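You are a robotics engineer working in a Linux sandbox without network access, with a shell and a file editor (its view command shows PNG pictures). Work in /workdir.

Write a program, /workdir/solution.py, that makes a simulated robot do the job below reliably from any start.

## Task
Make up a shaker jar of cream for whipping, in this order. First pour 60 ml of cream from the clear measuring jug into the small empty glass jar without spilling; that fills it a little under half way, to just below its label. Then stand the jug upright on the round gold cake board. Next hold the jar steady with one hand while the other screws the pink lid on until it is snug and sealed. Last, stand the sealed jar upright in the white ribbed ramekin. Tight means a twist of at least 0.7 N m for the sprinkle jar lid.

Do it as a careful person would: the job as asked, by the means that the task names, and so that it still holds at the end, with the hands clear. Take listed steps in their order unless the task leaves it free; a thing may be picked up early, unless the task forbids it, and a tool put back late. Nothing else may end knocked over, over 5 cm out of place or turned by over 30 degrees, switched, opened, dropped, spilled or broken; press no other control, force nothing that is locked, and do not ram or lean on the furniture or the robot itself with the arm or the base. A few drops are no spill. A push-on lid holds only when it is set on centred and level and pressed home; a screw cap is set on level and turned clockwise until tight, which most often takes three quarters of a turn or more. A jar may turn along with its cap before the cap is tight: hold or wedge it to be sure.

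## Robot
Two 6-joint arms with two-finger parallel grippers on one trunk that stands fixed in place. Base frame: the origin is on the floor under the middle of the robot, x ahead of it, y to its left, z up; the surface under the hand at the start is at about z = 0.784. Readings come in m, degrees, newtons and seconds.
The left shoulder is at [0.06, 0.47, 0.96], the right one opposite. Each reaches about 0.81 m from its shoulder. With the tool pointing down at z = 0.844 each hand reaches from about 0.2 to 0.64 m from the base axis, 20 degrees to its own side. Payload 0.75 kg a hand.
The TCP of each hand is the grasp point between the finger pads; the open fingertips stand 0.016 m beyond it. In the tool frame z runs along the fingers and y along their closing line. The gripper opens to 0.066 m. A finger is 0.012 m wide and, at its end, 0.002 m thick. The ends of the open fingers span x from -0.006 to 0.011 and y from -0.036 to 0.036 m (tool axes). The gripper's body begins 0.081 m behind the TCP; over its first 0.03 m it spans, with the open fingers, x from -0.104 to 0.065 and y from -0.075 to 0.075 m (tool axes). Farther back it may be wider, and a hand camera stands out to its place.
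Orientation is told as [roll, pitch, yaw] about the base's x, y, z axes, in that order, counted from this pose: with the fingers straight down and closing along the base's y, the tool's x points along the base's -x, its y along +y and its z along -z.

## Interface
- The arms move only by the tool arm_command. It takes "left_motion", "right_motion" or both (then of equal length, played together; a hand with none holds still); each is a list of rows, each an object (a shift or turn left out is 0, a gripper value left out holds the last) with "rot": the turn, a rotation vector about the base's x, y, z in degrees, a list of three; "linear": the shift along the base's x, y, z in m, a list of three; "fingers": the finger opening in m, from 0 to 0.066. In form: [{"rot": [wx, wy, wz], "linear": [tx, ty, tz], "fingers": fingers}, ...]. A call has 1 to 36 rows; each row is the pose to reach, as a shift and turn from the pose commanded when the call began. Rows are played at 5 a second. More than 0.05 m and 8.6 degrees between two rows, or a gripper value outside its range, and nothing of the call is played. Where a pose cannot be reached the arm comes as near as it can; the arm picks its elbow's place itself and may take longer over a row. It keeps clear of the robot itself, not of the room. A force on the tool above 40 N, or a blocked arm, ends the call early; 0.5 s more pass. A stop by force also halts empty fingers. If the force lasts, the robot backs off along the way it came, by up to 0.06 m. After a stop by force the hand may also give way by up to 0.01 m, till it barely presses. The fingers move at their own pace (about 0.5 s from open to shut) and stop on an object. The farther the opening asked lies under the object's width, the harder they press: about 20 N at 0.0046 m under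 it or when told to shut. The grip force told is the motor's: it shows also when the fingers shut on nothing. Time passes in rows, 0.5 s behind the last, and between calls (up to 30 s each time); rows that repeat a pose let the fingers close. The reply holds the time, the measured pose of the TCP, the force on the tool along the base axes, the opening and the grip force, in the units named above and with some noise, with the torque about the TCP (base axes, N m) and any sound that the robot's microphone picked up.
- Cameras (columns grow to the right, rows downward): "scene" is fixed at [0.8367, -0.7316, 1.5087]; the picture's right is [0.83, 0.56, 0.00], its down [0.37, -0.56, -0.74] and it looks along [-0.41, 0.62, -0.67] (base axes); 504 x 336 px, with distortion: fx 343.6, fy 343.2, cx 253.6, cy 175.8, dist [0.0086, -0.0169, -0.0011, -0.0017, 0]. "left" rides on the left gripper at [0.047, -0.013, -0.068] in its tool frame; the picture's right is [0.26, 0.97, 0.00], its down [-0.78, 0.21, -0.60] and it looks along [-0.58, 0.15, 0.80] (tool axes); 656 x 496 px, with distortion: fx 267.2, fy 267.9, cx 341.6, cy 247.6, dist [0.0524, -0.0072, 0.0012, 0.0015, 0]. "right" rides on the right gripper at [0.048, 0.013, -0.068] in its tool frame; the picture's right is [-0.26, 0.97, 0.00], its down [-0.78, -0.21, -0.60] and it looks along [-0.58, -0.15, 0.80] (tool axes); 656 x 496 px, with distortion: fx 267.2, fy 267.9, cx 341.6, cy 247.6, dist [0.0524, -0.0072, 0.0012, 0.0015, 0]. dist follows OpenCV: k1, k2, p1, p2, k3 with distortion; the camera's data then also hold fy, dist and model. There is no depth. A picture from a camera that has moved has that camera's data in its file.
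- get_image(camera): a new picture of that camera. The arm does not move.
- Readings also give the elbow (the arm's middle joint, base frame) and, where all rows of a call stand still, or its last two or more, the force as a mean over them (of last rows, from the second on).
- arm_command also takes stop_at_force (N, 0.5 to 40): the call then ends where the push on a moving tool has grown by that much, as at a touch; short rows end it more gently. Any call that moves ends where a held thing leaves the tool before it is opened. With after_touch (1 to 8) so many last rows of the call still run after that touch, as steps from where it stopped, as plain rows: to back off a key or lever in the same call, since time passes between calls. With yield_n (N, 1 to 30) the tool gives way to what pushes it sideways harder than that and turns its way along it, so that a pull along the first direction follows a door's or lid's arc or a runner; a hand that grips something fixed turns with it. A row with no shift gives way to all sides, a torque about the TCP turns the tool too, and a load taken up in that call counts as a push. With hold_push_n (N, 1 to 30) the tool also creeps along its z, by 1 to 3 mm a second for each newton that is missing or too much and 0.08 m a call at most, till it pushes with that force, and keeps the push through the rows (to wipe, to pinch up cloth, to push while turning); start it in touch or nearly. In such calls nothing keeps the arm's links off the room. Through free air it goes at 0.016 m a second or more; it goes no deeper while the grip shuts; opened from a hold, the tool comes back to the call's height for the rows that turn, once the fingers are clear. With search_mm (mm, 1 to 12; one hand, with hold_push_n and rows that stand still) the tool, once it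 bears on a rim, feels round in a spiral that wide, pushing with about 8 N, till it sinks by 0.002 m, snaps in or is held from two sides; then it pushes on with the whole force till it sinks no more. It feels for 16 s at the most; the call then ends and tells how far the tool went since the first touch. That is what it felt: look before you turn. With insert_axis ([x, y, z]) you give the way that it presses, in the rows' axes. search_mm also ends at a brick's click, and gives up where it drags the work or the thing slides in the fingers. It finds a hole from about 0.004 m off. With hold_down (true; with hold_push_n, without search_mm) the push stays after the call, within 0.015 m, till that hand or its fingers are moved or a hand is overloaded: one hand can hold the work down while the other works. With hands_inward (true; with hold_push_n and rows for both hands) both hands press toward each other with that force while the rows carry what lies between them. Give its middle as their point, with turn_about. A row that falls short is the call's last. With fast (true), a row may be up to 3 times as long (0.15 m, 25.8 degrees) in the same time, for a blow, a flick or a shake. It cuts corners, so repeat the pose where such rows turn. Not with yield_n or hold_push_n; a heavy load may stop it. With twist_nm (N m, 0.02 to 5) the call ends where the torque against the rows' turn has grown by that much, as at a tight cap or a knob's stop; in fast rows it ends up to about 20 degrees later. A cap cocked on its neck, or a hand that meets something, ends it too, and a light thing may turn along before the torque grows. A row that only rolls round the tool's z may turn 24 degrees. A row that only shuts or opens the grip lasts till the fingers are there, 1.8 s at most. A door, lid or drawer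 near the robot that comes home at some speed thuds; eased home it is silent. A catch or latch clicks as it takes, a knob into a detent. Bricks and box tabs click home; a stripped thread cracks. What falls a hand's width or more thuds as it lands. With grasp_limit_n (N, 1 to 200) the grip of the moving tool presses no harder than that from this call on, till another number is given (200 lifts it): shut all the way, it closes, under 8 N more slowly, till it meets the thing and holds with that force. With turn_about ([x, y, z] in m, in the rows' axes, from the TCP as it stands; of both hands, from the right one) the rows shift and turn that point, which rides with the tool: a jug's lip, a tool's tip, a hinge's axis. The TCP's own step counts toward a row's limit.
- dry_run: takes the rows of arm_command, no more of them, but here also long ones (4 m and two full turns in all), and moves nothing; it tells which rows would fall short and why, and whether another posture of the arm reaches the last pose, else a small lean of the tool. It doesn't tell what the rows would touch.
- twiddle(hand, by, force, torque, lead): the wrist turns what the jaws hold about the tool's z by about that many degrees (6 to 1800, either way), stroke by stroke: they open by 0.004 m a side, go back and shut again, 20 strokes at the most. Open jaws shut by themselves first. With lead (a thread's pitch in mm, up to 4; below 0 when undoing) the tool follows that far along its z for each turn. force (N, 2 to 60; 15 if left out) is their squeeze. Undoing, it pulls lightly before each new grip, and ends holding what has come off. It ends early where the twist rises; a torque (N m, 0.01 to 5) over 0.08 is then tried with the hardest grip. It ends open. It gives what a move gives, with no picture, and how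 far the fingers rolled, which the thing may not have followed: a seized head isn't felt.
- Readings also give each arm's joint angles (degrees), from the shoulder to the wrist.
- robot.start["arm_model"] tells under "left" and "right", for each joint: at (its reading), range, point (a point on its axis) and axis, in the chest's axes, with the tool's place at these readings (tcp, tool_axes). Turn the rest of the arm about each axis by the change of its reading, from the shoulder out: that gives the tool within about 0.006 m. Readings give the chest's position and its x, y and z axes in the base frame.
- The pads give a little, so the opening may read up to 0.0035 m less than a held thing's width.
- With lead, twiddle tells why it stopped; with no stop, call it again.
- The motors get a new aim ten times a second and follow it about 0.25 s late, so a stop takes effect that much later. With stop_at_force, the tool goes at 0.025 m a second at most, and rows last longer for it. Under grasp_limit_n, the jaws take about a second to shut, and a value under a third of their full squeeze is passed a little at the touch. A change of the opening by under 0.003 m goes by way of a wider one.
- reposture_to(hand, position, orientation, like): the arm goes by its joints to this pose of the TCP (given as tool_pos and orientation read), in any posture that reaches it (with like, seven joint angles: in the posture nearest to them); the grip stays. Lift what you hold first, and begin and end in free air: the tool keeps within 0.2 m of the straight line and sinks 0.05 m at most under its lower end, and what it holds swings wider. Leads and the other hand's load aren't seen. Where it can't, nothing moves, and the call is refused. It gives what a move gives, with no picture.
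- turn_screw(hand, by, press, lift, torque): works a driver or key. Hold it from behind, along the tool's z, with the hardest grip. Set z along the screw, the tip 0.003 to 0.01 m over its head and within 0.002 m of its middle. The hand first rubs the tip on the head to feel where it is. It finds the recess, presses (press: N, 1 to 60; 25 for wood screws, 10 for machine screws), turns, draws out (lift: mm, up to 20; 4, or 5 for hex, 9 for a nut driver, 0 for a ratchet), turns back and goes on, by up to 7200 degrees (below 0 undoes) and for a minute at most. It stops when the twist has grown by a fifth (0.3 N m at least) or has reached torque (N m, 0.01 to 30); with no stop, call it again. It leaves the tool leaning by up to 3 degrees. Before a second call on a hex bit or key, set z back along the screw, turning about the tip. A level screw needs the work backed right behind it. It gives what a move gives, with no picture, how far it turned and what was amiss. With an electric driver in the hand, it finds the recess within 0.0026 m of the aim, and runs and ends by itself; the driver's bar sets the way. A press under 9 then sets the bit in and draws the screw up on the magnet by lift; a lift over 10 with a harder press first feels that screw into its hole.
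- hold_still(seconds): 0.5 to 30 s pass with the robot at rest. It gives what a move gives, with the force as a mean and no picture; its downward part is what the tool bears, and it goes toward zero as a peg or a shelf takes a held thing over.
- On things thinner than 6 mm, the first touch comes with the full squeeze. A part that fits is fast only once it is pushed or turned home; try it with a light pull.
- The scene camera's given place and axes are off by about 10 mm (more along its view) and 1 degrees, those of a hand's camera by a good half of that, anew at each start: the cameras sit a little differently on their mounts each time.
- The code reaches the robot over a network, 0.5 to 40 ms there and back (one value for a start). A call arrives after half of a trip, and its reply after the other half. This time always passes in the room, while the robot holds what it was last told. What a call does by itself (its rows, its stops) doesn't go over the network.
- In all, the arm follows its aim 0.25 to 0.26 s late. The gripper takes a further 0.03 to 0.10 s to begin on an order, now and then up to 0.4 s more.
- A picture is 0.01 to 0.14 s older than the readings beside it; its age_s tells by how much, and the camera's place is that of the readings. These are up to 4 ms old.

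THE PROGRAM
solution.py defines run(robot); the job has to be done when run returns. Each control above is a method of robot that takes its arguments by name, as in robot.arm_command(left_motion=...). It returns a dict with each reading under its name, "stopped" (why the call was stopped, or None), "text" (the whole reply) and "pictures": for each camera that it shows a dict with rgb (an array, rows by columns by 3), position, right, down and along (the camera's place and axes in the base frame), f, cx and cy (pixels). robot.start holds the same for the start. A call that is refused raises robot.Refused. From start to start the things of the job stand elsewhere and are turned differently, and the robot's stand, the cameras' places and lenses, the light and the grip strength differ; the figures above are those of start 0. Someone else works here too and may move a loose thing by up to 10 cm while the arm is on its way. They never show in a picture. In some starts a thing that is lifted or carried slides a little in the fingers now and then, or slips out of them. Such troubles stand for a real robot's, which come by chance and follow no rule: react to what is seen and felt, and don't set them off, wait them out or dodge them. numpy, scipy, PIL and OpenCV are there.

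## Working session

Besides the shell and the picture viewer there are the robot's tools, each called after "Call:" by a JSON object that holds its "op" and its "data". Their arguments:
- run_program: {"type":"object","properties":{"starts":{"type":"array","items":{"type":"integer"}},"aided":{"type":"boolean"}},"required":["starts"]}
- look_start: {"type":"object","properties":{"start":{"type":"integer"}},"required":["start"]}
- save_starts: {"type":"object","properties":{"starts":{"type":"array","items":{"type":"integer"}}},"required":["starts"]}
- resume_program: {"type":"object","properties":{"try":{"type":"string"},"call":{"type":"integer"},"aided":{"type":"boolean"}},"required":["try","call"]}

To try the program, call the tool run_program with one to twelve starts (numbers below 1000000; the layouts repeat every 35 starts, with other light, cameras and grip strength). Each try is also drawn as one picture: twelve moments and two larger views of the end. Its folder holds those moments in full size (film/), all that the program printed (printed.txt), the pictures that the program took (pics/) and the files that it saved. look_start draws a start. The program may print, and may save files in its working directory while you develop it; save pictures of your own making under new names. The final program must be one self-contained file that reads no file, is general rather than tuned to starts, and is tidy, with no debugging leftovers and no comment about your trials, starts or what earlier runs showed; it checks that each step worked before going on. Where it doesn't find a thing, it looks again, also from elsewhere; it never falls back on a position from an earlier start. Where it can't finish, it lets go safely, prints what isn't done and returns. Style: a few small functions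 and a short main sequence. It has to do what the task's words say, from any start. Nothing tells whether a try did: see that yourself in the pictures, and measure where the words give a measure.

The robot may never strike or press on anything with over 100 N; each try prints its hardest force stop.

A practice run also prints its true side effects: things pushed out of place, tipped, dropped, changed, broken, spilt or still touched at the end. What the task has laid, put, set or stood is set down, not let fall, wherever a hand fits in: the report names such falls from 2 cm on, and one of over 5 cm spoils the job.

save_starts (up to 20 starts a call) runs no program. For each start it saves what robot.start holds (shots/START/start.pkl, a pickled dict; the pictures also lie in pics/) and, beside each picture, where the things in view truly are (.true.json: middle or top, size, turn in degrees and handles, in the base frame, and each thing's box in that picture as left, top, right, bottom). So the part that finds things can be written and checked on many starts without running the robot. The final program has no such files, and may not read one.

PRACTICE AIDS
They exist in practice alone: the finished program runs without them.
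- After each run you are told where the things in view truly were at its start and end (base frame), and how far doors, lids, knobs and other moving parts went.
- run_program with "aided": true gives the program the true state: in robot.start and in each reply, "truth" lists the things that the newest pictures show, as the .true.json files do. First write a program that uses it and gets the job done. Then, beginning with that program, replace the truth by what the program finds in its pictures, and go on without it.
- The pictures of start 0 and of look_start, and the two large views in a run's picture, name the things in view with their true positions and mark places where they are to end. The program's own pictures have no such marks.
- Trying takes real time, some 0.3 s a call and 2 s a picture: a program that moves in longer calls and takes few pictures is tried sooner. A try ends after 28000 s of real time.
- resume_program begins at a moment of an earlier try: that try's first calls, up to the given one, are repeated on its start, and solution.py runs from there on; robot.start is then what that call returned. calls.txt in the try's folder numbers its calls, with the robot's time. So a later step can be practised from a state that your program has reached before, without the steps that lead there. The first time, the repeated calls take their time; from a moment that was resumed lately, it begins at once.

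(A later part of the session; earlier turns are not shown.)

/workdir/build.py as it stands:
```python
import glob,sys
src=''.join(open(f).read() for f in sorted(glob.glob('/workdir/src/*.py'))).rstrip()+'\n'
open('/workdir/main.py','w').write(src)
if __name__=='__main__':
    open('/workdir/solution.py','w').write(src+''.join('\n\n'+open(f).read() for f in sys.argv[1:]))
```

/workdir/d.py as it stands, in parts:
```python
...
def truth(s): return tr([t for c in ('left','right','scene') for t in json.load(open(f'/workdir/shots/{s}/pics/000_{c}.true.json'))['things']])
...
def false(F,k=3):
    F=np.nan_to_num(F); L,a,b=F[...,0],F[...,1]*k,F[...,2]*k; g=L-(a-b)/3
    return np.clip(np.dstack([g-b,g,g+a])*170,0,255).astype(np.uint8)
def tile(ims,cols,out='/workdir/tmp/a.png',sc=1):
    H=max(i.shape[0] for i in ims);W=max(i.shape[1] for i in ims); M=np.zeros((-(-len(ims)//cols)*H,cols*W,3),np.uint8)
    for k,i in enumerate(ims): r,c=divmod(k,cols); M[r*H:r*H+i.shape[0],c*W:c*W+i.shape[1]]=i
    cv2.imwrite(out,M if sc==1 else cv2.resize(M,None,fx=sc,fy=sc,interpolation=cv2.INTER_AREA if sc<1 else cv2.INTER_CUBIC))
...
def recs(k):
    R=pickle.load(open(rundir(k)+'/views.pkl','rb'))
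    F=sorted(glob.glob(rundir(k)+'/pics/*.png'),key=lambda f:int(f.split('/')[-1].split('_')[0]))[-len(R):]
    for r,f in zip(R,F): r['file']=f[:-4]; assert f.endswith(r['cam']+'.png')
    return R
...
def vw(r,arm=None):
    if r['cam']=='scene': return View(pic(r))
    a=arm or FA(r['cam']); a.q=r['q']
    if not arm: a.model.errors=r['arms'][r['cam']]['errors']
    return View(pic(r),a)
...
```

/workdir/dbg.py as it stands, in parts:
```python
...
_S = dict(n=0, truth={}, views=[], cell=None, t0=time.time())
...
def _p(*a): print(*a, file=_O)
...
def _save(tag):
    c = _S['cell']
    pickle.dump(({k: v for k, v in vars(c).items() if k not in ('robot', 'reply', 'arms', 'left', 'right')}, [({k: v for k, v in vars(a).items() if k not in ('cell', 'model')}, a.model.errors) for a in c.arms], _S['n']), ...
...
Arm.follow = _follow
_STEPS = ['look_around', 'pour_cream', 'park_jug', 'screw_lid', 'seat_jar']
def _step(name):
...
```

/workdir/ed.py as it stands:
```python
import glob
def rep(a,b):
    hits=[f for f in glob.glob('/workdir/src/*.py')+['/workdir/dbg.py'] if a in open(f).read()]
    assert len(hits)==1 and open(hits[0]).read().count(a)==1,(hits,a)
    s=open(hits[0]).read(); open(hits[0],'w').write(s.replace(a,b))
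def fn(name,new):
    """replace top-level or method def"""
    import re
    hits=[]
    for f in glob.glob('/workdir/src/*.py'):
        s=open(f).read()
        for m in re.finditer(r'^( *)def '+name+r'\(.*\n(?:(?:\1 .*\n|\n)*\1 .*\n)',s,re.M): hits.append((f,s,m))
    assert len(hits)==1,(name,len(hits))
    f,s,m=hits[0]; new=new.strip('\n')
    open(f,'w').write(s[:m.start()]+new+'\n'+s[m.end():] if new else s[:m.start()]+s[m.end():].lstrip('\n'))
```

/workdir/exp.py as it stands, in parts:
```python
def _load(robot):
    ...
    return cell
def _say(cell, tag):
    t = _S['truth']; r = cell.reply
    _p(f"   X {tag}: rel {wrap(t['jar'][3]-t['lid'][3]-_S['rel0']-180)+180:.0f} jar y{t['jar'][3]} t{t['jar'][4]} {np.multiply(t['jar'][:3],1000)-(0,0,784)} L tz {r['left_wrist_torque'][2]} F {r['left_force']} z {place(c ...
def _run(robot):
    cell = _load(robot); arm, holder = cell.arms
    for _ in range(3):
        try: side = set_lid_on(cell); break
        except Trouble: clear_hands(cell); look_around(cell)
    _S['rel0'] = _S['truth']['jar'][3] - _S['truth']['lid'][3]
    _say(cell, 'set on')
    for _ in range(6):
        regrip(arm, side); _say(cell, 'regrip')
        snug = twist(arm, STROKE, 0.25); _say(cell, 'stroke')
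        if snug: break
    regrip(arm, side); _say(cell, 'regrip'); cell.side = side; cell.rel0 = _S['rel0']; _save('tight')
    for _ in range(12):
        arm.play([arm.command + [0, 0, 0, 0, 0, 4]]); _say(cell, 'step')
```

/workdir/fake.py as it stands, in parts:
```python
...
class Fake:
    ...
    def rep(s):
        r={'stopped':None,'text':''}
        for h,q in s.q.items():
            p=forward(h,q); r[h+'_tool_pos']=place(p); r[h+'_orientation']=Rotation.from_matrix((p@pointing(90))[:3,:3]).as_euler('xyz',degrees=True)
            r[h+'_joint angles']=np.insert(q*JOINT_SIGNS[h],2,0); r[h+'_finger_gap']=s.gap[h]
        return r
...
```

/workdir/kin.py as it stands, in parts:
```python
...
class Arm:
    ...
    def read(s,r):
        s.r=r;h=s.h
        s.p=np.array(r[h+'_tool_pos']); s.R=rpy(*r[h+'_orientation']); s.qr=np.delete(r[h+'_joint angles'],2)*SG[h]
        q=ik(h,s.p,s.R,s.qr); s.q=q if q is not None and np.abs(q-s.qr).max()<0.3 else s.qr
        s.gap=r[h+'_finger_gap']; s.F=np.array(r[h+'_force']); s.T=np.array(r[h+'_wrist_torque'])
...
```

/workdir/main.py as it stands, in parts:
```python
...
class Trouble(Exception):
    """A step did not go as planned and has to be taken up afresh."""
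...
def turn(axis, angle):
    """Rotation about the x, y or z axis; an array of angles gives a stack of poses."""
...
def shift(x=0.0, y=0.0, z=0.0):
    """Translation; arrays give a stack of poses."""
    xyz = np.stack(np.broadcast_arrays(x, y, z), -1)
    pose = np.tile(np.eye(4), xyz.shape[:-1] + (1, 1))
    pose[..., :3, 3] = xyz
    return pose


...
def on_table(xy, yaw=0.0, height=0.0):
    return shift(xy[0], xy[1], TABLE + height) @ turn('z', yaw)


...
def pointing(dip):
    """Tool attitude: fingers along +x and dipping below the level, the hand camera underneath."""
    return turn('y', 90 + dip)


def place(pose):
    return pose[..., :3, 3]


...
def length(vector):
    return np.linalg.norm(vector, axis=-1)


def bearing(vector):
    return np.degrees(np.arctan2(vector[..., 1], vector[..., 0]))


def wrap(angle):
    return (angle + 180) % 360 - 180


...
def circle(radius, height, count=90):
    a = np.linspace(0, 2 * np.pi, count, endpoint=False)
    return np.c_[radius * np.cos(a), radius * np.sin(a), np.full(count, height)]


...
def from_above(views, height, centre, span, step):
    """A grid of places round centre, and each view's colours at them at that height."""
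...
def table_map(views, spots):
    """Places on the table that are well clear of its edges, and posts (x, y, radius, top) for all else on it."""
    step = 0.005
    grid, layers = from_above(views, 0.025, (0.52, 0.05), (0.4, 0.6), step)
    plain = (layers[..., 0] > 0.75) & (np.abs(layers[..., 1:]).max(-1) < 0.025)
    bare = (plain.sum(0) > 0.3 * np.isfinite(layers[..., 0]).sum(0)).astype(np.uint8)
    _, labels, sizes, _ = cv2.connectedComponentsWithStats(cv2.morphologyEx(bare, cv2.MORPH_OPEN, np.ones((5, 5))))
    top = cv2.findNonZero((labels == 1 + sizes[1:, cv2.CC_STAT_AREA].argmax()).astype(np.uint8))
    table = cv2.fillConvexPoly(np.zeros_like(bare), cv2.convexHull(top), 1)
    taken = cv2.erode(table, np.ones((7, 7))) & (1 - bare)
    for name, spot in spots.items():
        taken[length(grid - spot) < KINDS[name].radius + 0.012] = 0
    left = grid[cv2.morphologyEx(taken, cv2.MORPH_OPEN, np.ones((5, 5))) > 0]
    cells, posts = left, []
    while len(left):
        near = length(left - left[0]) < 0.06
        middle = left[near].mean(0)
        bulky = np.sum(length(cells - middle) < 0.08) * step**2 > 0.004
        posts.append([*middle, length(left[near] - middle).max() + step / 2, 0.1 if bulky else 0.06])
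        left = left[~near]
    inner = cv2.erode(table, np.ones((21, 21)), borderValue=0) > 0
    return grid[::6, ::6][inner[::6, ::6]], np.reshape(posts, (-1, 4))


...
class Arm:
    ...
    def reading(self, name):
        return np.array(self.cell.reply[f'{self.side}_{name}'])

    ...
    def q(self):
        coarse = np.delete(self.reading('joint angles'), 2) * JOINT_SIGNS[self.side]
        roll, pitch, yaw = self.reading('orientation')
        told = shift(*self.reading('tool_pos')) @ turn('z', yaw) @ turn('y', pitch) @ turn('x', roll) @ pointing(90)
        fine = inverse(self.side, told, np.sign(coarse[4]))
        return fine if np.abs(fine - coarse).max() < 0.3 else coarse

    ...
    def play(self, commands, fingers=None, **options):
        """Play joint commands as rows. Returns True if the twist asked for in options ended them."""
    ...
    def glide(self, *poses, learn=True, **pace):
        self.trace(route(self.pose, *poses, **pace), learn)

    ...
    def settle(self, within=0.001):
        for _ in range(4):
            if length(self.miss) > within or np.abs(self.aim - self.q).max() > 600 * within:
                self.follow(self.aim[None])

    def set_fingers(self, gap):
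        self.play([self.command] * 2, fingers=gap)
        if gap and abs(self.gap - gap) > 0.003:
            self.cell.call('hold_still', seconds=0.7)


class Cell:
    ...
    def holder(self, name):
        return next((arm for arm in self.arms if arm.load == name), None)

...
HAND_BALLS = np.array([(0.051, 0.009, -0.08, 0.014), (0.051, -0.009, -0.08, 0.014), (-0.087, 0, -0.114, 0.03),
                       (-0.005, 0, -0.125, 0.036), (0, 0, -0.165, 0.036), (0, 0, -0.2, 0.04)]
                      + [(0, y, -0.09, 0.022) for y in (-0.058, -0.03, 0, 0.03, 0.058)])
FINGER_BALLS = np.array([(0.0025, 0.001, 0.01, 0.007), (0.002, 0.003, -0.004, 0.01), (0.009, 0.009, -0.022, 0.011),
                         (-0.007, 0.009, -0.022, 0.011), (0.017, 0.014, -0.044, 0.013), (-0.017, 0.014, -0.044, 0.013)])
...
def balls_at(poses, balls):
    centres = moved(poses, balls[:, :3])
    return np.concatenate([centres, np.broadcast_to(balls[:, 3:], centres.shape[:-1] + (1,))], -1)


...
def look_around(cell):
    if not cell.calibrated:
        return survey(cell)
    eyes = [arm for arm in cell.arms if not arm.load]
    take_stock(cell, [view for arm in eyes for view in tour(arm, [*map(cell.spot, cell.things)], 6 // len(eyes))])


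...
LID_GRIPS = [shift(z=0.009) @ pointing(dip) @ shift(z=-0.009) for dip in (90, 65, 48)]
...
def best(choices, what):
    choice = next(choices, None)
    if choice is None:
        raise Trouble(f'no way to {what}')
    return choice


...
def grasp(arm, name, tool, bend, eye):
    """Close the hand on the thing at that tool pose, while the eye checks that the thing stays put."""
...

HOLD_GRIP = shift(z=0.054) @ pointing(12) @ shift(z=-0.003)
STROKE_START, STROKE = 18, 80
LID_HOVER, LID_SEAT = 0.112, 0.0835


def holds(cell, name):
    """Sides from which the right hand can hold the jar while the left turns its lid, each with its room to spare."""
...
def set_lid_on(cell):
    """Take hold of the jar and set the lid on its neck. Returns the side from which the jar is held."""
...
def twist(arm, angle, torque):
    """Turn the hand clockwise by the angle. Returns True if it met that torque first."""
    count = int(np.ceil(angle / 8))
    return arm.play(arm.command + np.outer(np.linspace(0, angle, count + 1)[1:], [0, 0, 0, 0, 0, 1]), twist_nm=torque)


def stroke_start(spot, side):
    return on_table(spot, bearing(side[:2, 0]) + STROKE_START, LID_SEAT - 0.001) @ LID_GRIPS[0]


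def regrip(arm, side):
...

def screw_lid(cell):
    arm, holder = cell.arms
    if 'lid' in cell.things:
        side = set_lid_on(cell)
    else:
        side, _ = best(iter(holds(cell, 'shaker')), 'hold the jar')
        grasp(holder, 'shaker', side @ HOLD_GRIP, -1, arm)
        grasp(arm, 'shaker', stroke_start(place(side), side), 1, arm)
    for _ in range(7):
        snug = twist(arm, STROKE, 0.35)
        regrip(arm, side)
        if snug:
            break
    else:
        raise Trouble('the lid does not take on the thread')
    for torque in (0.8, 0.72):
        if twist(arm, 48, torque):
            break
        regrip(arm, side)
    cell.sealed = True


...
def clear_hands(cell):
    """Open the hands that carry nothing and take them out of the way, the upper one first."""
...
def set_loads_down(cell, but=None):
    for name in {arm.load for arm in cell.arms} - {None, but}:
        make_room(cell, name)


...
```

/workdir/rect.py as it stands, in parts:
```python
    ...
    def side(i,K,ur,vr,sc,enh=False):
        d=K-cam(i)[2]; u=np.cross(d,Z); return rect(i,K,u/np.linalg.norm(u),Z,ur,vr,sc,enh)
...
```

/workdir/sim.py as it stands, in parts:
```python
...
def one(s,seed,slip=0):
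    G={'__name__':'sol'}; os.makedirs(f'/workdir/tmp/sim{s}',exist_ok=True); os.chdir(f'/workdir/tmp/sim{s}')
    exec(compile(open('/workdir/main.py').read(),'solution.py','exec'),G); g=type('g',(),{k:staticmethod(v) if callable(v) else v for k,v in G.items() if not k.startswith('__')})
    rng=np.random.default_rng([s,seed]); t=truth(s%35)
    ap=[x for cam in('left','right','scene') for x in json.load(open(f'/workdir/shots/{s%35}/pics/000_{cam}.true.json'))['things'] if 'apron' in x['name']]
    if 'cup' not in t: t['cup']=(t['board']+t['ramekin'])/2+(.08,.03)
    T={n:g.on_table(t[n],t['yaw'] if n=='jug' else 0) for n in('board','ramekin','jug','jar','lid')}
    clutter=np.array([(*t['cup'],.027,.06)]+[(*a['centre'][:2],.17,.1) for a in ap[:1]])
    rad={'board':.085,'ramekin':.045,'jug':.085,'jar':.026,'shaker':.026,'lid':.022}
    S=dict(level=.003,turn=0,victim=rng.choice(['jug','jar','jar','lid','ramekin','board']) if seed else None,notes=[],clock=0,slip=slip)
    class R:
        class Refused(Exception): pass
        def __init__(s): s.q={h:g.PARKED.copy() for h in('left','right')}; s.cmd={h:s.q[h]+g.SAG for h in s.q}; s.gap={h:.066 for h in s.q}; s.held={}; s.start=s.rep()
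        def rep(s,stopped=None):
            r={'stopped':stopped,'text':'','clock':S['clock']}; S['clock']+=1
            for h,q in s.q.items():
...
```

View /workdir/tmp/a.png

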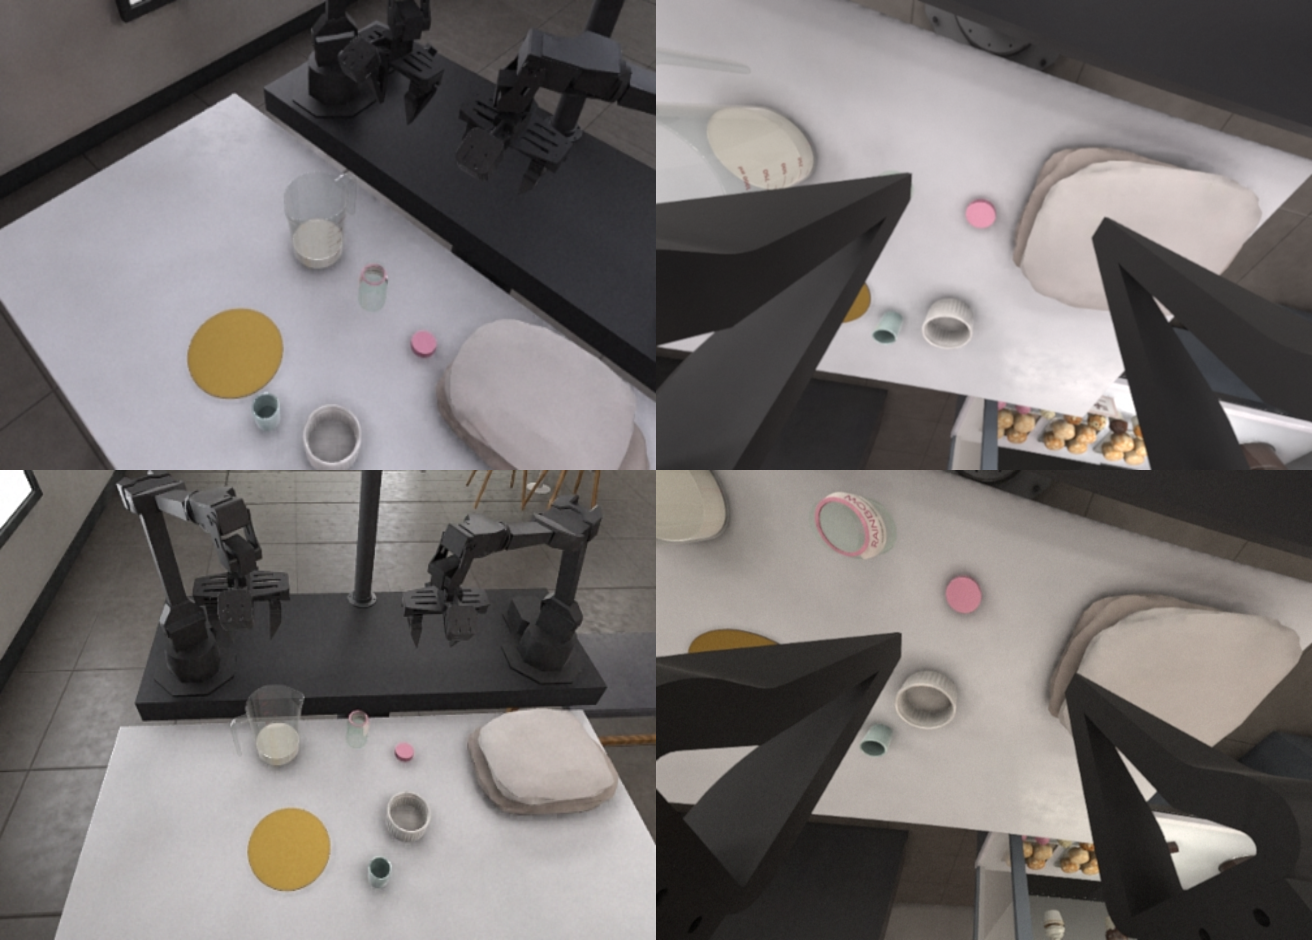

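```bash
cd /workdir && cat > e1.py <<'E'
from ed import *
rep("""    left = grid[cv2.morphologyEx(taken, cv2.MORPH_OPEN, np.ones((5, 5))) > 0]
    cells, posts = left, []
    while len(left):
        near = length(left - left[0]) < 0.06
        middle = left[near].mean(0)
        bulky = np.sum(length(cells - middle) < 0.08) * step**2 > 0.004
        posts.append([*middle, length(left[near] - middle).max() + step / 2, 0.1 if bulky else 0.06])
        left = left[~near]
""","""    taken = cv2.morphologyEx(taken, cv2.MORPH_OPEN, np.ones((5, 5)))
    depth, posts = step * cv2.distanceTransform(taken, cv2.DIST_L2, 5), []
    while depth.max() > 1.5 * step:
        distance = length(grid - (middle := grid.reshape(-1, 2)[depth.argmax()]))
        bulky = taken[distance < 0.08].sum() * step**2 > 0.003
        posts.append([*middle, depth.max() + step, 0.09 if bulky else 0.06])
        depth[distance <= depth.max() + step] = 0
""")
E
python e1.py; cat > t14.py <<'E'
from fake import *
ims=[]
for k in ('019_start0','019_start6','019_start11','019_start27','019_start34','017_start2'):
    R=[r for r in recs(k) if 'survey>tour' in r['tag']]; last=recs(k)[len(R)+1]
    for r in R: r['arms']=last['arms']
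    V=[vw(r) for r in R]; t=truth(int(k.split('start')[1]))
    free,posts=table_map(V,{n:t[n] for n in('board','ramekin','jug','jar','lid')})
    g,L=from_above(V,.025,(.52,.05),(.4,.6),.002); im=false(np.nanmedian(L,0),1.5); px=lambda p:tuple(((np.array(p)-g[0,0])/.002).round().astype(int))
    for x,y,r,h in posts: cv2.circle(im,px((x,y)),int(r/.002),(0,0,255) if h>.07 else (255,0,0),1)
    for p in free: cv2.circle(im,px(p),1,(0,160,0),-1)
    ims.append(im); print(k,len(posts))
tile(ims,3)
E
python t14.py 2>/dev/null
```

```text
019_start0 18
019_start6 19
019_start11 23
019_start27 19
019_start34 17
017_start2 20
```

View /workdir/tmp/a.png

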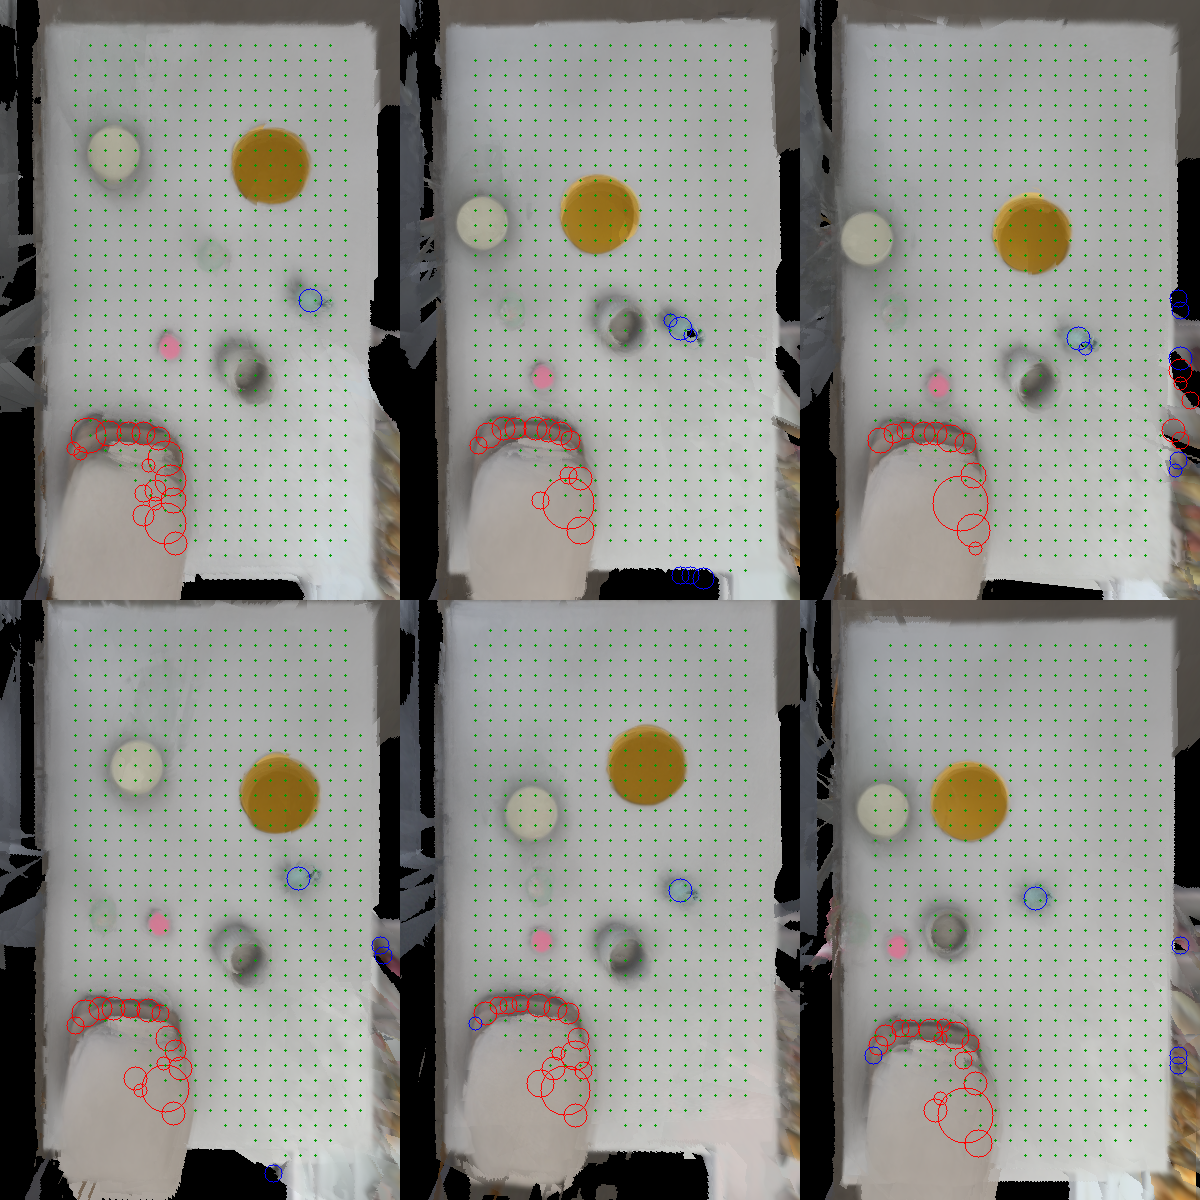

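```bash
cd /workdir && cat > e1.py <<'E'
from ed import *
rep("""    top = cv2.findNonZero((labels == 1 + sizes[1:, cv2.CC_STAT_AREA].argmax()).astype(np.uint8))
    table = cv2.fillConvexPoly(np.zeros_like(bare), cv2.convexHull(top), 1)
    taken = cv2.erode(table, np.ones((7, 7))) & (1 - bare)
""","""    top = (labels == 1 + sizes[1:, cv2.CC_STAT_AREA].argmax()).astype(np.uint8)
    table = cv2.fillConvexPoly(np.zeros_like(top), cv2.convexHull(cv2.findNonZero(top)), 1)
    taken = (1 - top) & (np.abs(grid - (0.52, 0.02)) < (0.28, 0.48)).all(-1)
""")
E
python e1.py; python t14.py 2>/dev/null; python - <<'E'
import cv2
a=cv2.imread('/workdir/tmp/a.png'); cv2.imwrite('/workdir/tmp/a.png',cv2.resize(a,None,fx=.7,fy=.7,interpolation=cv2.INTER_AREA))
E
```

```text
019_start0 11
019_start6 17
019_start11 11
019_start27 13
019_start34 13
017_start2 12
```

View /workdir/tmp/a.png

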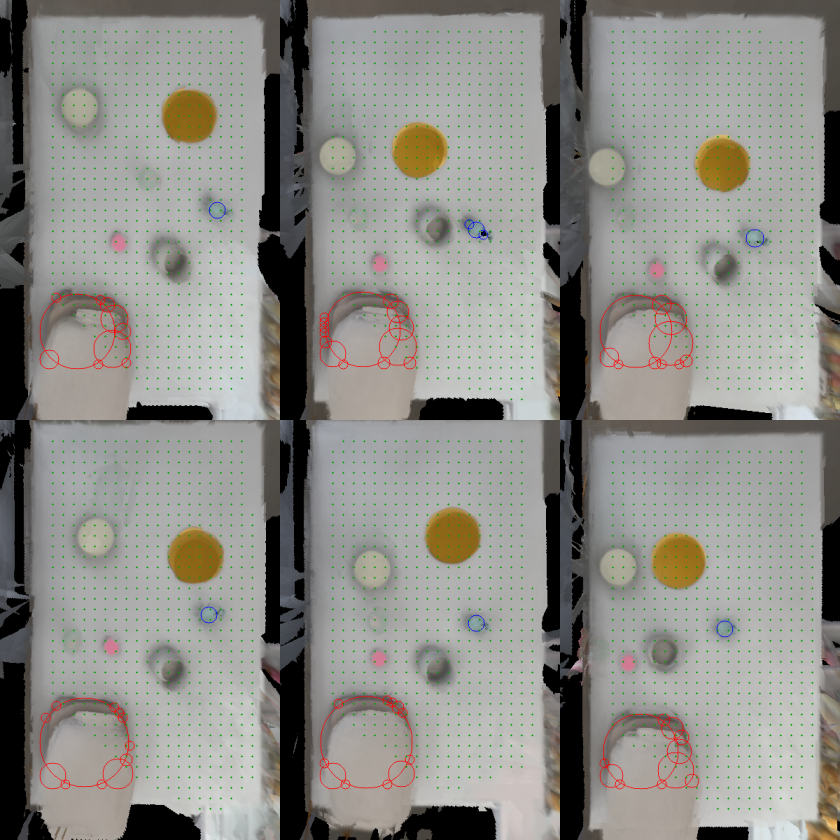

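```bash
cd /workdir && sed -i "s/,.17,.1) for a in ap/,.155,.09) for a in ap/" sim.py && python - <<'E'
s=open('exp.py').read()
s=s[:s.index("def _say")]+'''
def _say(cell, tag):
    t = _S['truth']; r = cell.reply; j = place(np.linalg.inv(cell.right.pose) @ shift(*(t['jar'][:3] + _S['off']))) * 1000
    _p(f"   X {tag}: rel {wrap(t['jar'][3]-t['lid'][3]-_S['rel0']-180)+180:.0f} jar y{t['jar'][3]:.0f} t{t['jar'][4]} z{t['jar'][2]*1000-784:.0f} depth {-j[2]:.0f} L {r['left_wrist_torque'][2]} q6 {cell.left.q[5]:.0f} g{cell.left.gap*1000:.1f} R {r['right_wrist_torque'][2]} g{cell.right.gap*1000:.1f} {r['right_grip_force']:.0f}N")
def _steps(cell, tag, n=10):
    T = []; _say(cell, tag)
    for _ in range(n):
        cell.left.play([cell.left.command + [0, 0, 0, 0, 0, 4]]); T.append(f"{cell.reply['left_wrist_torque'][2]}/{_S['truth']['jar'][3]:.0f}/{_S['truth']['lid'][3]:.0f}")
    _p('   X   ', *T); _say(cell, '  ->')
def _run(robot):
    cell = _load(robot); arm, holder = cell.arms
    for _ in range(3):
        try: side = set_lid_on(cell); break
        except Trouble: clear_hands(cell); look_around(cell); set_loads_down(cell)
    _S['rel0'] = _S['truth']['jar'][3] - _S['truth']['lid'][3]; _S['off'] = np.r_[cell.spot('shaker') - _S['truth']['jar'][:2], 0]
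    _say(cell, 'set on')
    for _ in range(6):
        regrip(arm, side)
        snug = twist(arm, STROKE, 0.25); _say(cell, 'stroke')
        if snug: break
    regrip(arm, side); cell.side = side; cell.rel0 = _S['rel0']; cell.off = _S['off']; _save('tight')
    _steps(cell, 'as is', 12)
    for depth, press in ((0, 0.008), (0.005, 0), (0.010, 0), (-0.005, 0)):
        arm.set_fingers(0.066); holder.set_fingers(0.066)
        spot = _S['truth']['jar'][:3] + _S['off']
        holder.glide(on_table(spot, bearing(side[:2, 0])) @ HOLD_GRIP @ shift(z=depth), step=0.003); holder.settle(); holder.set_fingers(0)
        arm.glide(stroke_start(spot, side), swing=6); arm.settle(); arm.set_fingers(0)
        if press: arm.glide(shift(z=-press) @ arm.pose, step=0.003, learn=False)
        _steps(cell, f'depth {depth} press {press}', 7)
'''
open('exp.py','w').write(s)
E
python build.py dbg.py exp.py; (python sim.py 0 "range(35)" v > tmp/s0.txt; python sim.py 1 "range(35)" v > tmp/s1.txt;  python sim.py 2 "range(35)" v > tmp/s2.txt; SLIP=1 python sim.py 3 "range(35)" v > tmp/s3.txt) > /dev/null 2>&1 &
```

```text
(no output)
```

Call:
{"op": "run_program", "data": {"starts": [0,6], "aided": true}}

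```text
start 0: the program ran to its end; ended at 336 s after 243 calls; force stops 0; side effects: bead jar is still touched; bead jar/cap is still touched; picture: runs/022_start0/film.png
truly, at the start (base frame, m): measuring jug middle [0.352, -0.231, 0.856], turned 57.0 degrees; sprinkle jar middle [0.542, -0.04, 0.83], turned 31.0 degrees; cake board middle [0.677, -0.231, 0.785], turned -110.0 degrees; ramekin middle [0.612, 0.192, 0.807], turned 134.0 degrees; sprinkle jar lid middle [0.462, 0.15, 0.791], turned -90.0 degrees; bundled apron middle [0.368, 0.452, 0.844], turned -82.0 degrees
truly, at the end (base frame, m): measuring jug middle [0.352, -0.231, 0.856], turned 57.0 degrees; sprinkle jar middle [0.387, 0.037, 0.831], turned -34.0 degrees; cake board middle [0.677, -0.231, 0.785], turned -110.0 degrees; ramekin middle [0.612, 0.192, 0.807], turned 134.0 degrees; sprinkle jar lid middle [0.389, 0.039, 0.874], turned -118.0 degrees; candle cup middle [0.742, 0.05, 0.806], turned -90.0 degrees; bundled apron middle [0.368, 0.452, 0.844], turned -82.0 degrees; bundled apron middle [0.37, 0.465, 0.806], turned -90.0 degrees

start 6: the program ran to its end; ended at 398 s after 282 calls; force stops 0; side effects: bead jar is still touched; bead jar/cap is still touched; picture: runs/022_start6/film.png
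truly, at the start (base frame, m): measuring jug middle [0.292, -0.104, 0.856], turned -8.0 degrees; sprinkle jar middle [0.336, 0.073, 0.83], turned -134.0 degrees; cake board middle [0.525, -0.127, 0.785], turned -34.0 degrees; ramekin middle [0.558, 0.105, 0.807], turned 123.0 degrees; sprinkle jar lid middle [0.4, 0.215, 0.791], turned -90.0 degrees; bundled apron middle [0.368, 0.452, 0.844], turned -82.0 degrees; bundled apron middle [0.37, 0.465, 0.806], turned -90.0 degrees
truly, at the end (base frame, m): measuring jug middle [0.292, -0.104, 0.856], turned -8.0 degrees; sprinkle jar middle [0.327, 0.07, 0.831], turned 146.0 degrees; cake board middle [0.525, -0.127, 0.785], turned -34.0 degrees; ramekin middle [0.558, 0.105, 0.807], turned 123.0 degrees; sprinkle jar lid middle [0.327, 0.071, 0.873], turned -2.0 degrees; candle cup middle [0.68, 0.115, 0.806], turned -90.0 degrees; bundled apron middle [0.368, 0.452, 0.844], turned -82.0 degrees; bundled apron middle [0.37, 0.465, 0.806], turned -90.0 degrees
```

```bash
cd /workdir; for s in 0 6; do grep " X \|TROUB\|END" runs/022_start$s/o.txt | cut -c1-220; done; grep -hv "^ok" tmp/s[0-3].txt | cut -c1-300
```

```text
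   X set on: rel 0 jar y41 t1 z47 depth -2 L -0.01 q6 -113 g42.9 R 0.04 g49.1 20N
   X stroke: rel 80 jar y41 t1 z49 depth -2 L 0.04 q6 -33 g42.9 R -0.02 g49.1 20N
   X stroke: rel 160 jar y41 t0 z49 depth -2 L 0.11 q6 -33 g42.4 R 0.02 g49.1 20N
   X stroke: rel 239 jar y41 t1 z50 depth -2 L 0.13 q6 -33 g42.4 R -0.06 g49.1 20N
   X stroke: rel 257 jar y38 t0 z51 depth 2 L -0.41 q6 -92 g42.1 R 0.4 g48.3 18N
   X as is: rel 257 jar y38 t0 z50 depth 2 L 0.05 q6 -113 g42.7 R 0.0 g48.1 18N
   X    0.53/38/-34 0.54/36/-38 0.29/33/-43 0.43/30/-46 0.39/25/-50 0.62/23/-53 0.69/23/-57 0.69/23/-61 0.66/23/-61 0.58/23/-61 0.46/23/-61 0.56/23/-61
   X   ->: rel 271 jar y23 t1 z53 depth 8 L 0.56 q6 -67 g42.1 R -0.67 g46.4 18N
   X depth 0 press 0.008: rel 271 jar y25 t0 z47 depth -3 L -0.16 q6 -114 g42.7 R 0.12 g49.7 21N
   X    0.71/25/-59 0.34/19/-65 0.47/16/-68 0.4/12/-72 0.57/8/-76 0.55/4/-80 0.5/0/-84
   X   ->: rel 271 jar y0 t2 z47 depth 4 L 0.5 q6 -88 g42.7 R -0.62 g47.3 19N
   X depth 0.005 press 0: rel 271 jar y3 t1 z46 depth 1 L -0.09 q6 -115 g42.9 R 0.14 g48.6 19N
   X    0.56/2/-82 0.36/-3/-87 0.55/-7/-91 0.84/-10/-93 0.84/-10/-94 0.64/-10/-94 0.81/-10/-94
   X   ->: rel 271 jar y-10 t0 z47 depth 6 L 0.81 q6 -90 g42.9 R -0.65 g47.3 17N
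   X depth 0.01 press 0: rel 270 jar y-9 t0 z47 depth 6 L 0.01 q6 -115 g42.4 R 0.12 g47.0 20N
   X    0.64/-9/-93 0.9/-10/-94 1.07/-10/-94 0.95/-10/-94 0.68/-10/-94 0.89/-10/-94 0.67/-10/-94
   X   ->: rel 271 jar y-10 t0 z47 depth 6 L 0.67 q6 -90 g42.7 R -0.69 g47.0 20N
   X depth -0.005 press 0: rel 271 jar y-8 t0 z47 depth -9 L 0.01 q6 -115 g42.4 R 0.02 g50.5 20N
   X    0.6/-9/-93 0.58/-13/-97 0.32/-19/-102 0.34/-23/-106 0.49/-26/-110 0.52/-30/-113 0.4/-34/-118
   X   ->: rel 271 jar y-34 t4 z47 depth 2 L 0.4 q6 -88 g42.4 R -0.33 g47.5 18N
END 243 real 542s {'jug': (0.352, -0.231, 0.856, 57.0, 0), 'jar': (0.387, 0.037, 0.831, -34.0, 4), 'board': (0.677, -0.231, 0.785, -110.0, 0), 'ramekin': (0.612, 0.192, 0.807, 134.0, 0), 'lid': (0.389, 0.039, 0.874, -118
   X set on: rel 0 jar y-132 t0 z46 depth -5 L 0.03 q6 -81 g42.7 R 0.07 g49.9 23N
   X stroke: rel 80 jar y-132 t1 z47 depth -5 L 0.06 q6 -1 g42.7 R 0.14 g49.9 23N
   X stroke: rel 159 jar y-133 t1 z48 depth -4 L 0.09 q6 -2 g42.7 R 0.12 g49.9 22N
   X stroke: rel 239 jar y-133 t1 z48 depth -4 L 0.08 q6 -2 g42.5 R 0.06 g49.7 22N
   X stroke: rel 257 jar y-141 t1 z48 depth -0 L -0.44 q6 -56 g42.5 R 0.21 g48.2 19N
   X as is: rel 257 jar y-141 t1 z48 depth -0 L -0.01 q6 -82 g42.0 R 0.19 g48.2 18N
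   X    0.52/-141/83 0.46/-145/78 0.31/-148/74 0.65/-148/71 0.46/-151/66 0.37/-155/62 0.7/-157/59 0.67/-157/55 0.94/-157/54 0.93/-158/54 0.85/-158/54 0.52/-158/54
   X   ->: rel 270 jar y-158 t1 z49 depth 6 L 0.52 q6 -35 g42.5 R -0.1 g46.6 20N
   X depth 0 press 0.008: rel 270 jar y-156 t0 z46 depth -5 L -0.01 q6 -83 g42.7 R 0.15 g49.7 22N
   X    0.66/-157/55 0.34/-162/50 0.39/-165/46 0.42/-169/43 0.52/-171/41 0.41/-176/36 0.53/-178/34
   X   ->: rel 270 jar y-178 t0 z46 depth 3 L 0.53 q6 -56 g42.5 R -0.64 g47.0 22N
   X depth 0.005 press 0: rel 270 jar y-178 t0 z47 depth 2 L 0.0 q6 -83 g42.5 R 0.16 g47.5 23N
   X    0.47/180/32 0.42/176/27 0.62/173/24 0.91/172/23 0.92/172/23 0.83/172/23 0.91/172/23
   X   ->: rel 271 jar y172 t0 z47 depth 6 L 0.91 q6 -58 g43.0 R -0.87 g46.8 21N
   X depth 0.01 press 0: rel 270 jar y172 t0 z47 depth 6 L -0.07 q6 -84 g42.7 R 0.36 g46.8 23N
   X    0.67/172/24 0.94/171/23 0.83/171/23 0.97/171/23 0.92/171/23 0.81/171/23 0.99/171/23
   X   ->: rel 270 jar y171 t0 z47 depth 6 L 0.99 q6 -59 g43.0 R -0.63 g46.8 23N
   X depth -0.005 press 0: rel 270 jar y173 t0 z46 depth -10 L -0.04 q6 -84 g42.7 R -0.08 g50.4 22N
   X    0.67/171/23 0.61/167/19 0.3/162/14 0.41/158/10 0.56/155/7 0.51/151/3 0.4/146/-2
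   X   ->: rel 270 jar y146 t2 z47 depth 1 L 0.4 q6 -57 g42.7 R -0.4 g47.5 21N
END 282 real 626s {'jug': (0.292, -0.104, 0.856, -8.0, 0), 'jar': (0.327, 0.07, 0.831, 146.0, 2), 'board': (0.525, -0.127, 0.785, -34.0, 0), 'ramekin': (0.558, 0.105, 0.807, 123.0, 0), 'lid': (0.327, 0.071, 0.873, -2.0, 
35 of 35
35 of 35
BAD 7 480 16s jug,jug,jug <jar> the jar is not where it was. no way to put the lid on. no way to put the lid on. no way to put the lid on. no way to put the lid on. no way to put the lid on. no way to put the lid on. no way to put the lid on. no way to put the lid on. no way to put the lid on. no wa
34 of 35
35 of 35
```

```bash
cd /workdir && cat > t14.py <<'E'
from fake import *
def hb(gap):
    f=FINGER_BALLS+(0,gap/2,0,0); return np.r_[HAND_BALLS,f,f*(1,-1,1,1)]
A=np.arange(-100,101,10); print(A)
for h,dip,depth in((.054,12,-.003),(.054,12,.007),(.056,10,.007),(.05,15,.007),(.058,8,.007)):
    H=balls_at(shift(z=h)@pointing(dip)@shift(z=depth),hb(.048)); o=[]
    for a in A:
        L=balls_at(turn('z',a)@shift(z=LID_SEAT-.001)@LID_GRIPS[0],hb(.06)); o.append((cdist(H[:,:3],L[:,:3])-H[:,3:]-L[:,3]).min())
    print(h,dip,depth,(np.array(o)*1000).round().astype(int),'low',((H[:,2]-H[:,3]).min()*1000).round(1))
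E
python t14.py; ls runs/022_start6/film | head -20
```

```text
[-100  -90  -80  -70  -60  -50  -40  -30  -20  -10    0   10   20   30   40   50   60   70   80   90  100]
0.054 12 -0.003 [-3 -5 -3  2  9  8  8  8  5  4  5  4  5  8  8  8  9  2 -3 -5 -3] low 7.4
0.054 12 0.007 [ -9 -11  -9  -4   1   5   3   2  -3  -4  -3  -4  -3   2   3   5   1  -4  -9 -11  -9] low 5.3
0.056 10 0.007 [-6 -8 -6 -1  4  4  3  3  1 -1  1 -1  1  3  3  4  4 -1 -6 -8 -6] low 4.5
0.05 15 0.007 [-13 -15 -13  -8  -4   0   3  -3  -8  -9  -8  -9  -8  -3   3   0  -4  -8 -13 -15 -13] low 5.6
0.058 8 0.007 [-3 -4 -3  2  7  4  3  3  5  3  5  3  5  3  3  4  7  2 -3 -4 -3] low 3.7
00_0s.png
01_27s.png
02_45s.png
03_67s.png
04_90s.png
05_118s.png
06_141s.png
07_179s.png
08_226s.png
09_283s.png
10_332s.png
11_398s.png
```

```bash
cd /workdir && cat > e1.py <<'E'
from ed import *
rep("HOLD_GRIP = shift(z=0.054) @ pointing(12) @ shift(z=-0.003)","HOLD_GRIP = shift(z=0.059) @ pointing(8) @ shift(z=0.007)  # deep in the crook of the fingers, where the jar cannot roll")
rep("LID_HOVER, LID_SEAT = 0.112, 0.0835\n","LID_HOVER, LID_SEAT = 0.112, 0.0835\nSNUG, TIGHT, WRIST_FRICTION = 0.25, 0.7, 0.1\n")
fn('twist','''
def twist(arm, angle):
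    """Turn the hand clockwise by the angle. Returns True if the lid got snug before that."""
    return arm.play([arm.command + (0, 0, 0, 0, 0, angle)], twist_nm=SNUG)


def tighten(arm, side):
    """Turn the snug lid on in small steps till it takes well over the twist asked for. Returns the most that it took."""
    most = 0
    for step in range(32):
        if step % 8 == 0:
            regrip(arm, side)
        arm.play([arm.command + (0, 0, 0, 0, 0, 4)])
        most = max(most, arm.reading('wrist_torque')[2] - WRIST_FRICTION)
        if most > 1.2 * TIGHT:
            break
    return most
''')
fn('screw_lid','''
def screw_lid(cell):
    arm, holder = cell.arms
    if 'lid' in cell.things:
        side = set_lid_on(cell)
    else:
        side, _ = best(iter(holds(cell, 'shaker')), 'hold the jar')
        grasp(holder, 'shaker', side @ HOLD_GRIP, -1, arm)
        grasp(arm, 'shaker', stroke_start(place(side), side), 1, arm)
    for _ in range(7):
        regrip(arm, side)
        if twist(arm, STROKE):
            break
    else:
        raise Trouble('the lid does not take on the thread')
    if tighten(arm, side) < TIGHT:
        raise Trouble('the lid does not get tight')
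    cell.sealed = True
''')
E
python e1.py; python - <<'E'
s=open('/workdir/exp.py').read()
s=s[:s.index("def _run")]+'''
def _lid():
    t = _S['truth']; d = (np.subtract(t['lid'][:3], t['jar'][:3]) * 1000).round().astype(int); return f"({d[0]},{d[1]},{d[2]} t{t['lid'][4]}/{t['jar'][4]})"
def _run(robot):
    cell = _load(robot); arm, holder = cell.arms
    for _ in range(3):
        try: side = set_lid_on(cell); break
        except Trouble: clear_hands(cell); look_around(cell); set_loads_down(cell)
    _S['rel0'] = _S['truth']['jar'][3] - _S['truth']['lid'][3]; _S['off'] = np.r_[cell.spot('shaker') - _S['truth']['jar'][:2], 0]
    _say(cell, 'set on' + _lid()); regrip(arm, side); _say(cell, 'regrip' + _lid())
    off = place(arm.pose) - _S['truth']['jar'][:3]
    for r, a in itertools.product((0.003, 0.0045, 0.006), (0, 90, 180, 270)):
        c = stroke_start(_S['truth']['jar'][:3] + off, side); p = c @ turn('z', a) @ shift(r) @ turn('z', -a)
        arm.glide(shift(z=0.017) @ arm.pose, step=0.004); o = ['up', _lid()]
        arm.glide(shift(z=0.017) @ p, step=0.004); arm.settle(0.0007); o += ['over', _lid()]
        arm.glide(shift(z=-0.005) @ p, step=0.003, learn=False); o += ['down', _lid()]
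        arm.set_fingers(0.06); o += ['free', _lid()]
        if _S['truth']['lid'][2] < 0.85: _p('   X fell', r, a, *o); return
        regrip(arm, side); o += ['grip', _lid()]
        s = twist(arm, 40); o += ['twist', s, _lid()]
        arm.play([arm.command - (0, 0, 0, 0, 0, 55)]); arm.set_fingers(0.066); o += ['back', _lid()]
        arm.glide(stroke_start(_S['truth']['jar'][:3] + off, side), swing=6); arm.settle(); arm.set_fingers(0); arm.set_fingers(0.06); arm.set_fingers(0)
        _p('   X', r, a, *o)
    _S['rel0'] = _S['truth']['jar'][3] - _S['truth']['lid'][3]
    for _ in range(6):
        regrip(arm, side)
        snug = twist(arm, STROKE); _say(cell, 'stroke')
        if snug: break
    _say(cell, f'tight {tighten(arm, side):.2f}')
'''
open('/workdir/exp.py','w').write(s)
E
python build.py dbg.py exp.py; python sim.py 2 "[7]" | cut -c1-100,380-; grep "PLAN\|TROUB\|STOCK" tmp/sim7/o.txt | head -14 | cut -c1-230
```

```text
BAD 7 480 18s jug,jug,jug <jar> the jar is not where it was. no way to put the lid on. no way to put-0.2], 'ramekin': [0.38, 0.0], 'jug': [0.55, -0.2], 'jar': [0.26, -0.03], 'lid': [0.28, 0.1]}
0 of 1
   STOCK ~board(554.0,-195.0,0.0 y0.0 t0.0) ~ramekin(383.0,5.0,23.0 y0.0 t0.0) ~jug(280.0,-205.0,72.5 y-76.0 t0.0) ~jar(281.0,18.0,46.5 y0.0 t0.0) ~lid(285.0,100.0,7.5 y0.0 t0.0) 
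   PLAN jug right +1 ['HANDLE_TOP0'] [ 276.4 -190.7]->[ 276.4 -190.7] turn 68 h18 r20
   PLAN jug right +1 ['HANDLE_TOP0'] [ 276.4 -190.7]->[ 276.4 -190.7] turn 68 h18 r20
   STOCK ~board(554.0,-195.0,0.0 y0.0 t0.0) ~ramekin(383.0,5.0,23.0 y0.0 t0.0) ~jug(291.0,-192.8,72.5 y-8.0 t0.0) ~jar(281.0,18.0,46.5 y0.0 t0.0) ~lid(285.0,100.0,7.5 y0.0 t0.0) 
   PLAN jug right -1 ['HANDLE0'] [ 276.4 -190.7]->[320.5 -90.5] turn -62 h27 r20
   PLAN jug right -1 ['HANDLE0'] [ 276.4 -190.7]->[320.5 -90.5] turn -62 h27 r20
TROUBLE the jar is not where it was @ pour_cream>fill>far_wall>confirm
   STOCK ~board(554.0,-195.0,0.0 y0.0 t0.0) ~ramekin(383.0,5.0,23.0 y0.0 t0.0) ~jug(291.0,-192.8,72.5 y-8.0 t0.0) ~jar(262.1,-25.5,46.5 y0.0 t0.0) ~lid(285.0,100.0,7.5 y0.0 t0.0) 
   PLAN jug right -1 [] [320.1 -90.3]->[ 336.3 -114. ] turn 20 h27 r20
   PLAN jug right -1 [] [ 336.1 -113.9]->[ 554. -195.] turn -25 h27 r20
   STOCK ~board(554.0,-195.0,0.0 y0.0 t0.0) ~ramekin(383.0,5.0,23.0 y0.0 t0.0) ~jug(558.1,-210.0,74.5 y-75.0 t0.0) ~jar(262.1,-25.5,46.5 y0.0 t0.0) ~lid(285.0,100.0,7.5 y0.0 t0.0) 
TROUBLE no way to put the lid on @ screw_lid>set_lid_on>best
   STOCK ~board(554.0,-195.0,0.0 y0.0 t0.0) ~ramekin(383.0,5.0,23.0 y0.0 t0.0) ~jug(558.1,-210.0,74.5 y-75.0 t0.0) ~jar(262.1,-25.5,46.5 y0.0 t0.0) ~lid(285.0,100.0,7.5 y0.0 t0.0) 
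TROUBLE no way to put the lid on @ screw_lid>set_lid_on>best
```

Call:
{"op": "run_program", "data": {"starts": [34,27], "aided": true}}

```text
start 34: the program ran to its end; ended at 108 s after 83 calls; force stops 0; side effects: none; picture: runs/023_start34/film.png
truly, at the start (base frame, m): measuring jug middle [0.365, -0.117, 0.856], turned 169.0 degrees; sprinkle jar middle [0.394, 0.028, 0.83], turned -94.0 degrees; cake board middle [0.625, -0.228, 0.785], turned 171.0 degrees; ramekin middle [0.562, 0.16, 0.807], turned 10.0 degrees; sprinkle jar lid middle [0.4, 0.139, 0.791], turned -90.0 degrees; bundled apron middle [0.368, 0.402, 0.844], turned -82.0 degrees; bundled apron middle [0.37, 0.415, 0.806], turned -90.0 degrees
truly, at the end (base frame, m): measuring jug middle [0.365, -0.117, 0.856], turned 169.0 degrees; sprinkle jar middle [0.394, 0.028, 0.83], turned -94.0 degrees; cake board middle [0.625, -0.228, 0.785], turned 171.0 degrees; ramekin middle [0.562, 0.16, 0.807], turned 10.0 degrees; bundled apron middle [0.368, 0.402, 0.844], turned -82.0 degrees; bundled apron middle [0.37, 0.415, 0.806], turned -90.0 degrees
                                              ~~~~~~~~~^^^^^^^^^^
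  File "solution.py", line 667, in spot
    return place(self.things[name])[:2]
                 ~~~~~~~~~~~^^^^^^
KeyError: 'shaker'

start 27: the program ran to its end; ended at 136 s after 115 calls; force stops 0; side effects: none; picture: runs/023_start27/film.png
truly, at the start (base frame, m): measuring jug middle [0.4, -0.224, 0.856], turned -24.0 degrees; sprinkle jar middle [0.322, 0.076, 0.83], turned 126.0 degrees; cake board middle [0.695, -0.175, 0.785], turned -143.0 degrees; ramekin middle [0.604, 0.156, 0.807], turned -170.0 degrees; sprinkle jar lid middle [0.438, 0.1, 0.791], turned -90.0 degrees; bundled apron middle [0.368, 0.402, 0.844], turned -82.0 degrees; bundled apron middle [0.37, 0.415, 0.806], turned -90.0 degrees
truly, at the end (base frame, m): measuring jug middle [0.4, -0.224, 0.856], turned -24.0 degrees; sprinkle jar middle [0.322, 0.076, 0.83], turned 126.0 degrees; cake board middle [0.695, -0.175, 0.785], turned -143.0 degrees; ramekin middle [0.604, 0.156, 0.807], turned -170.0 degrees; bundled apron middle [0.368, 0.402, 0.844], turned -82.0 degrees; bundled apron middle [0.37, 0.415, 0.806], turned -90.0 degrees
                                              ~~~~~~~~~^^^^^^^^^^
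  File "solution.py", line 667, in spot
    return place(self.things[name])[:2]
                 ~~~~~~~~~~~^^^^^^
KeyError: 'shaker'
```

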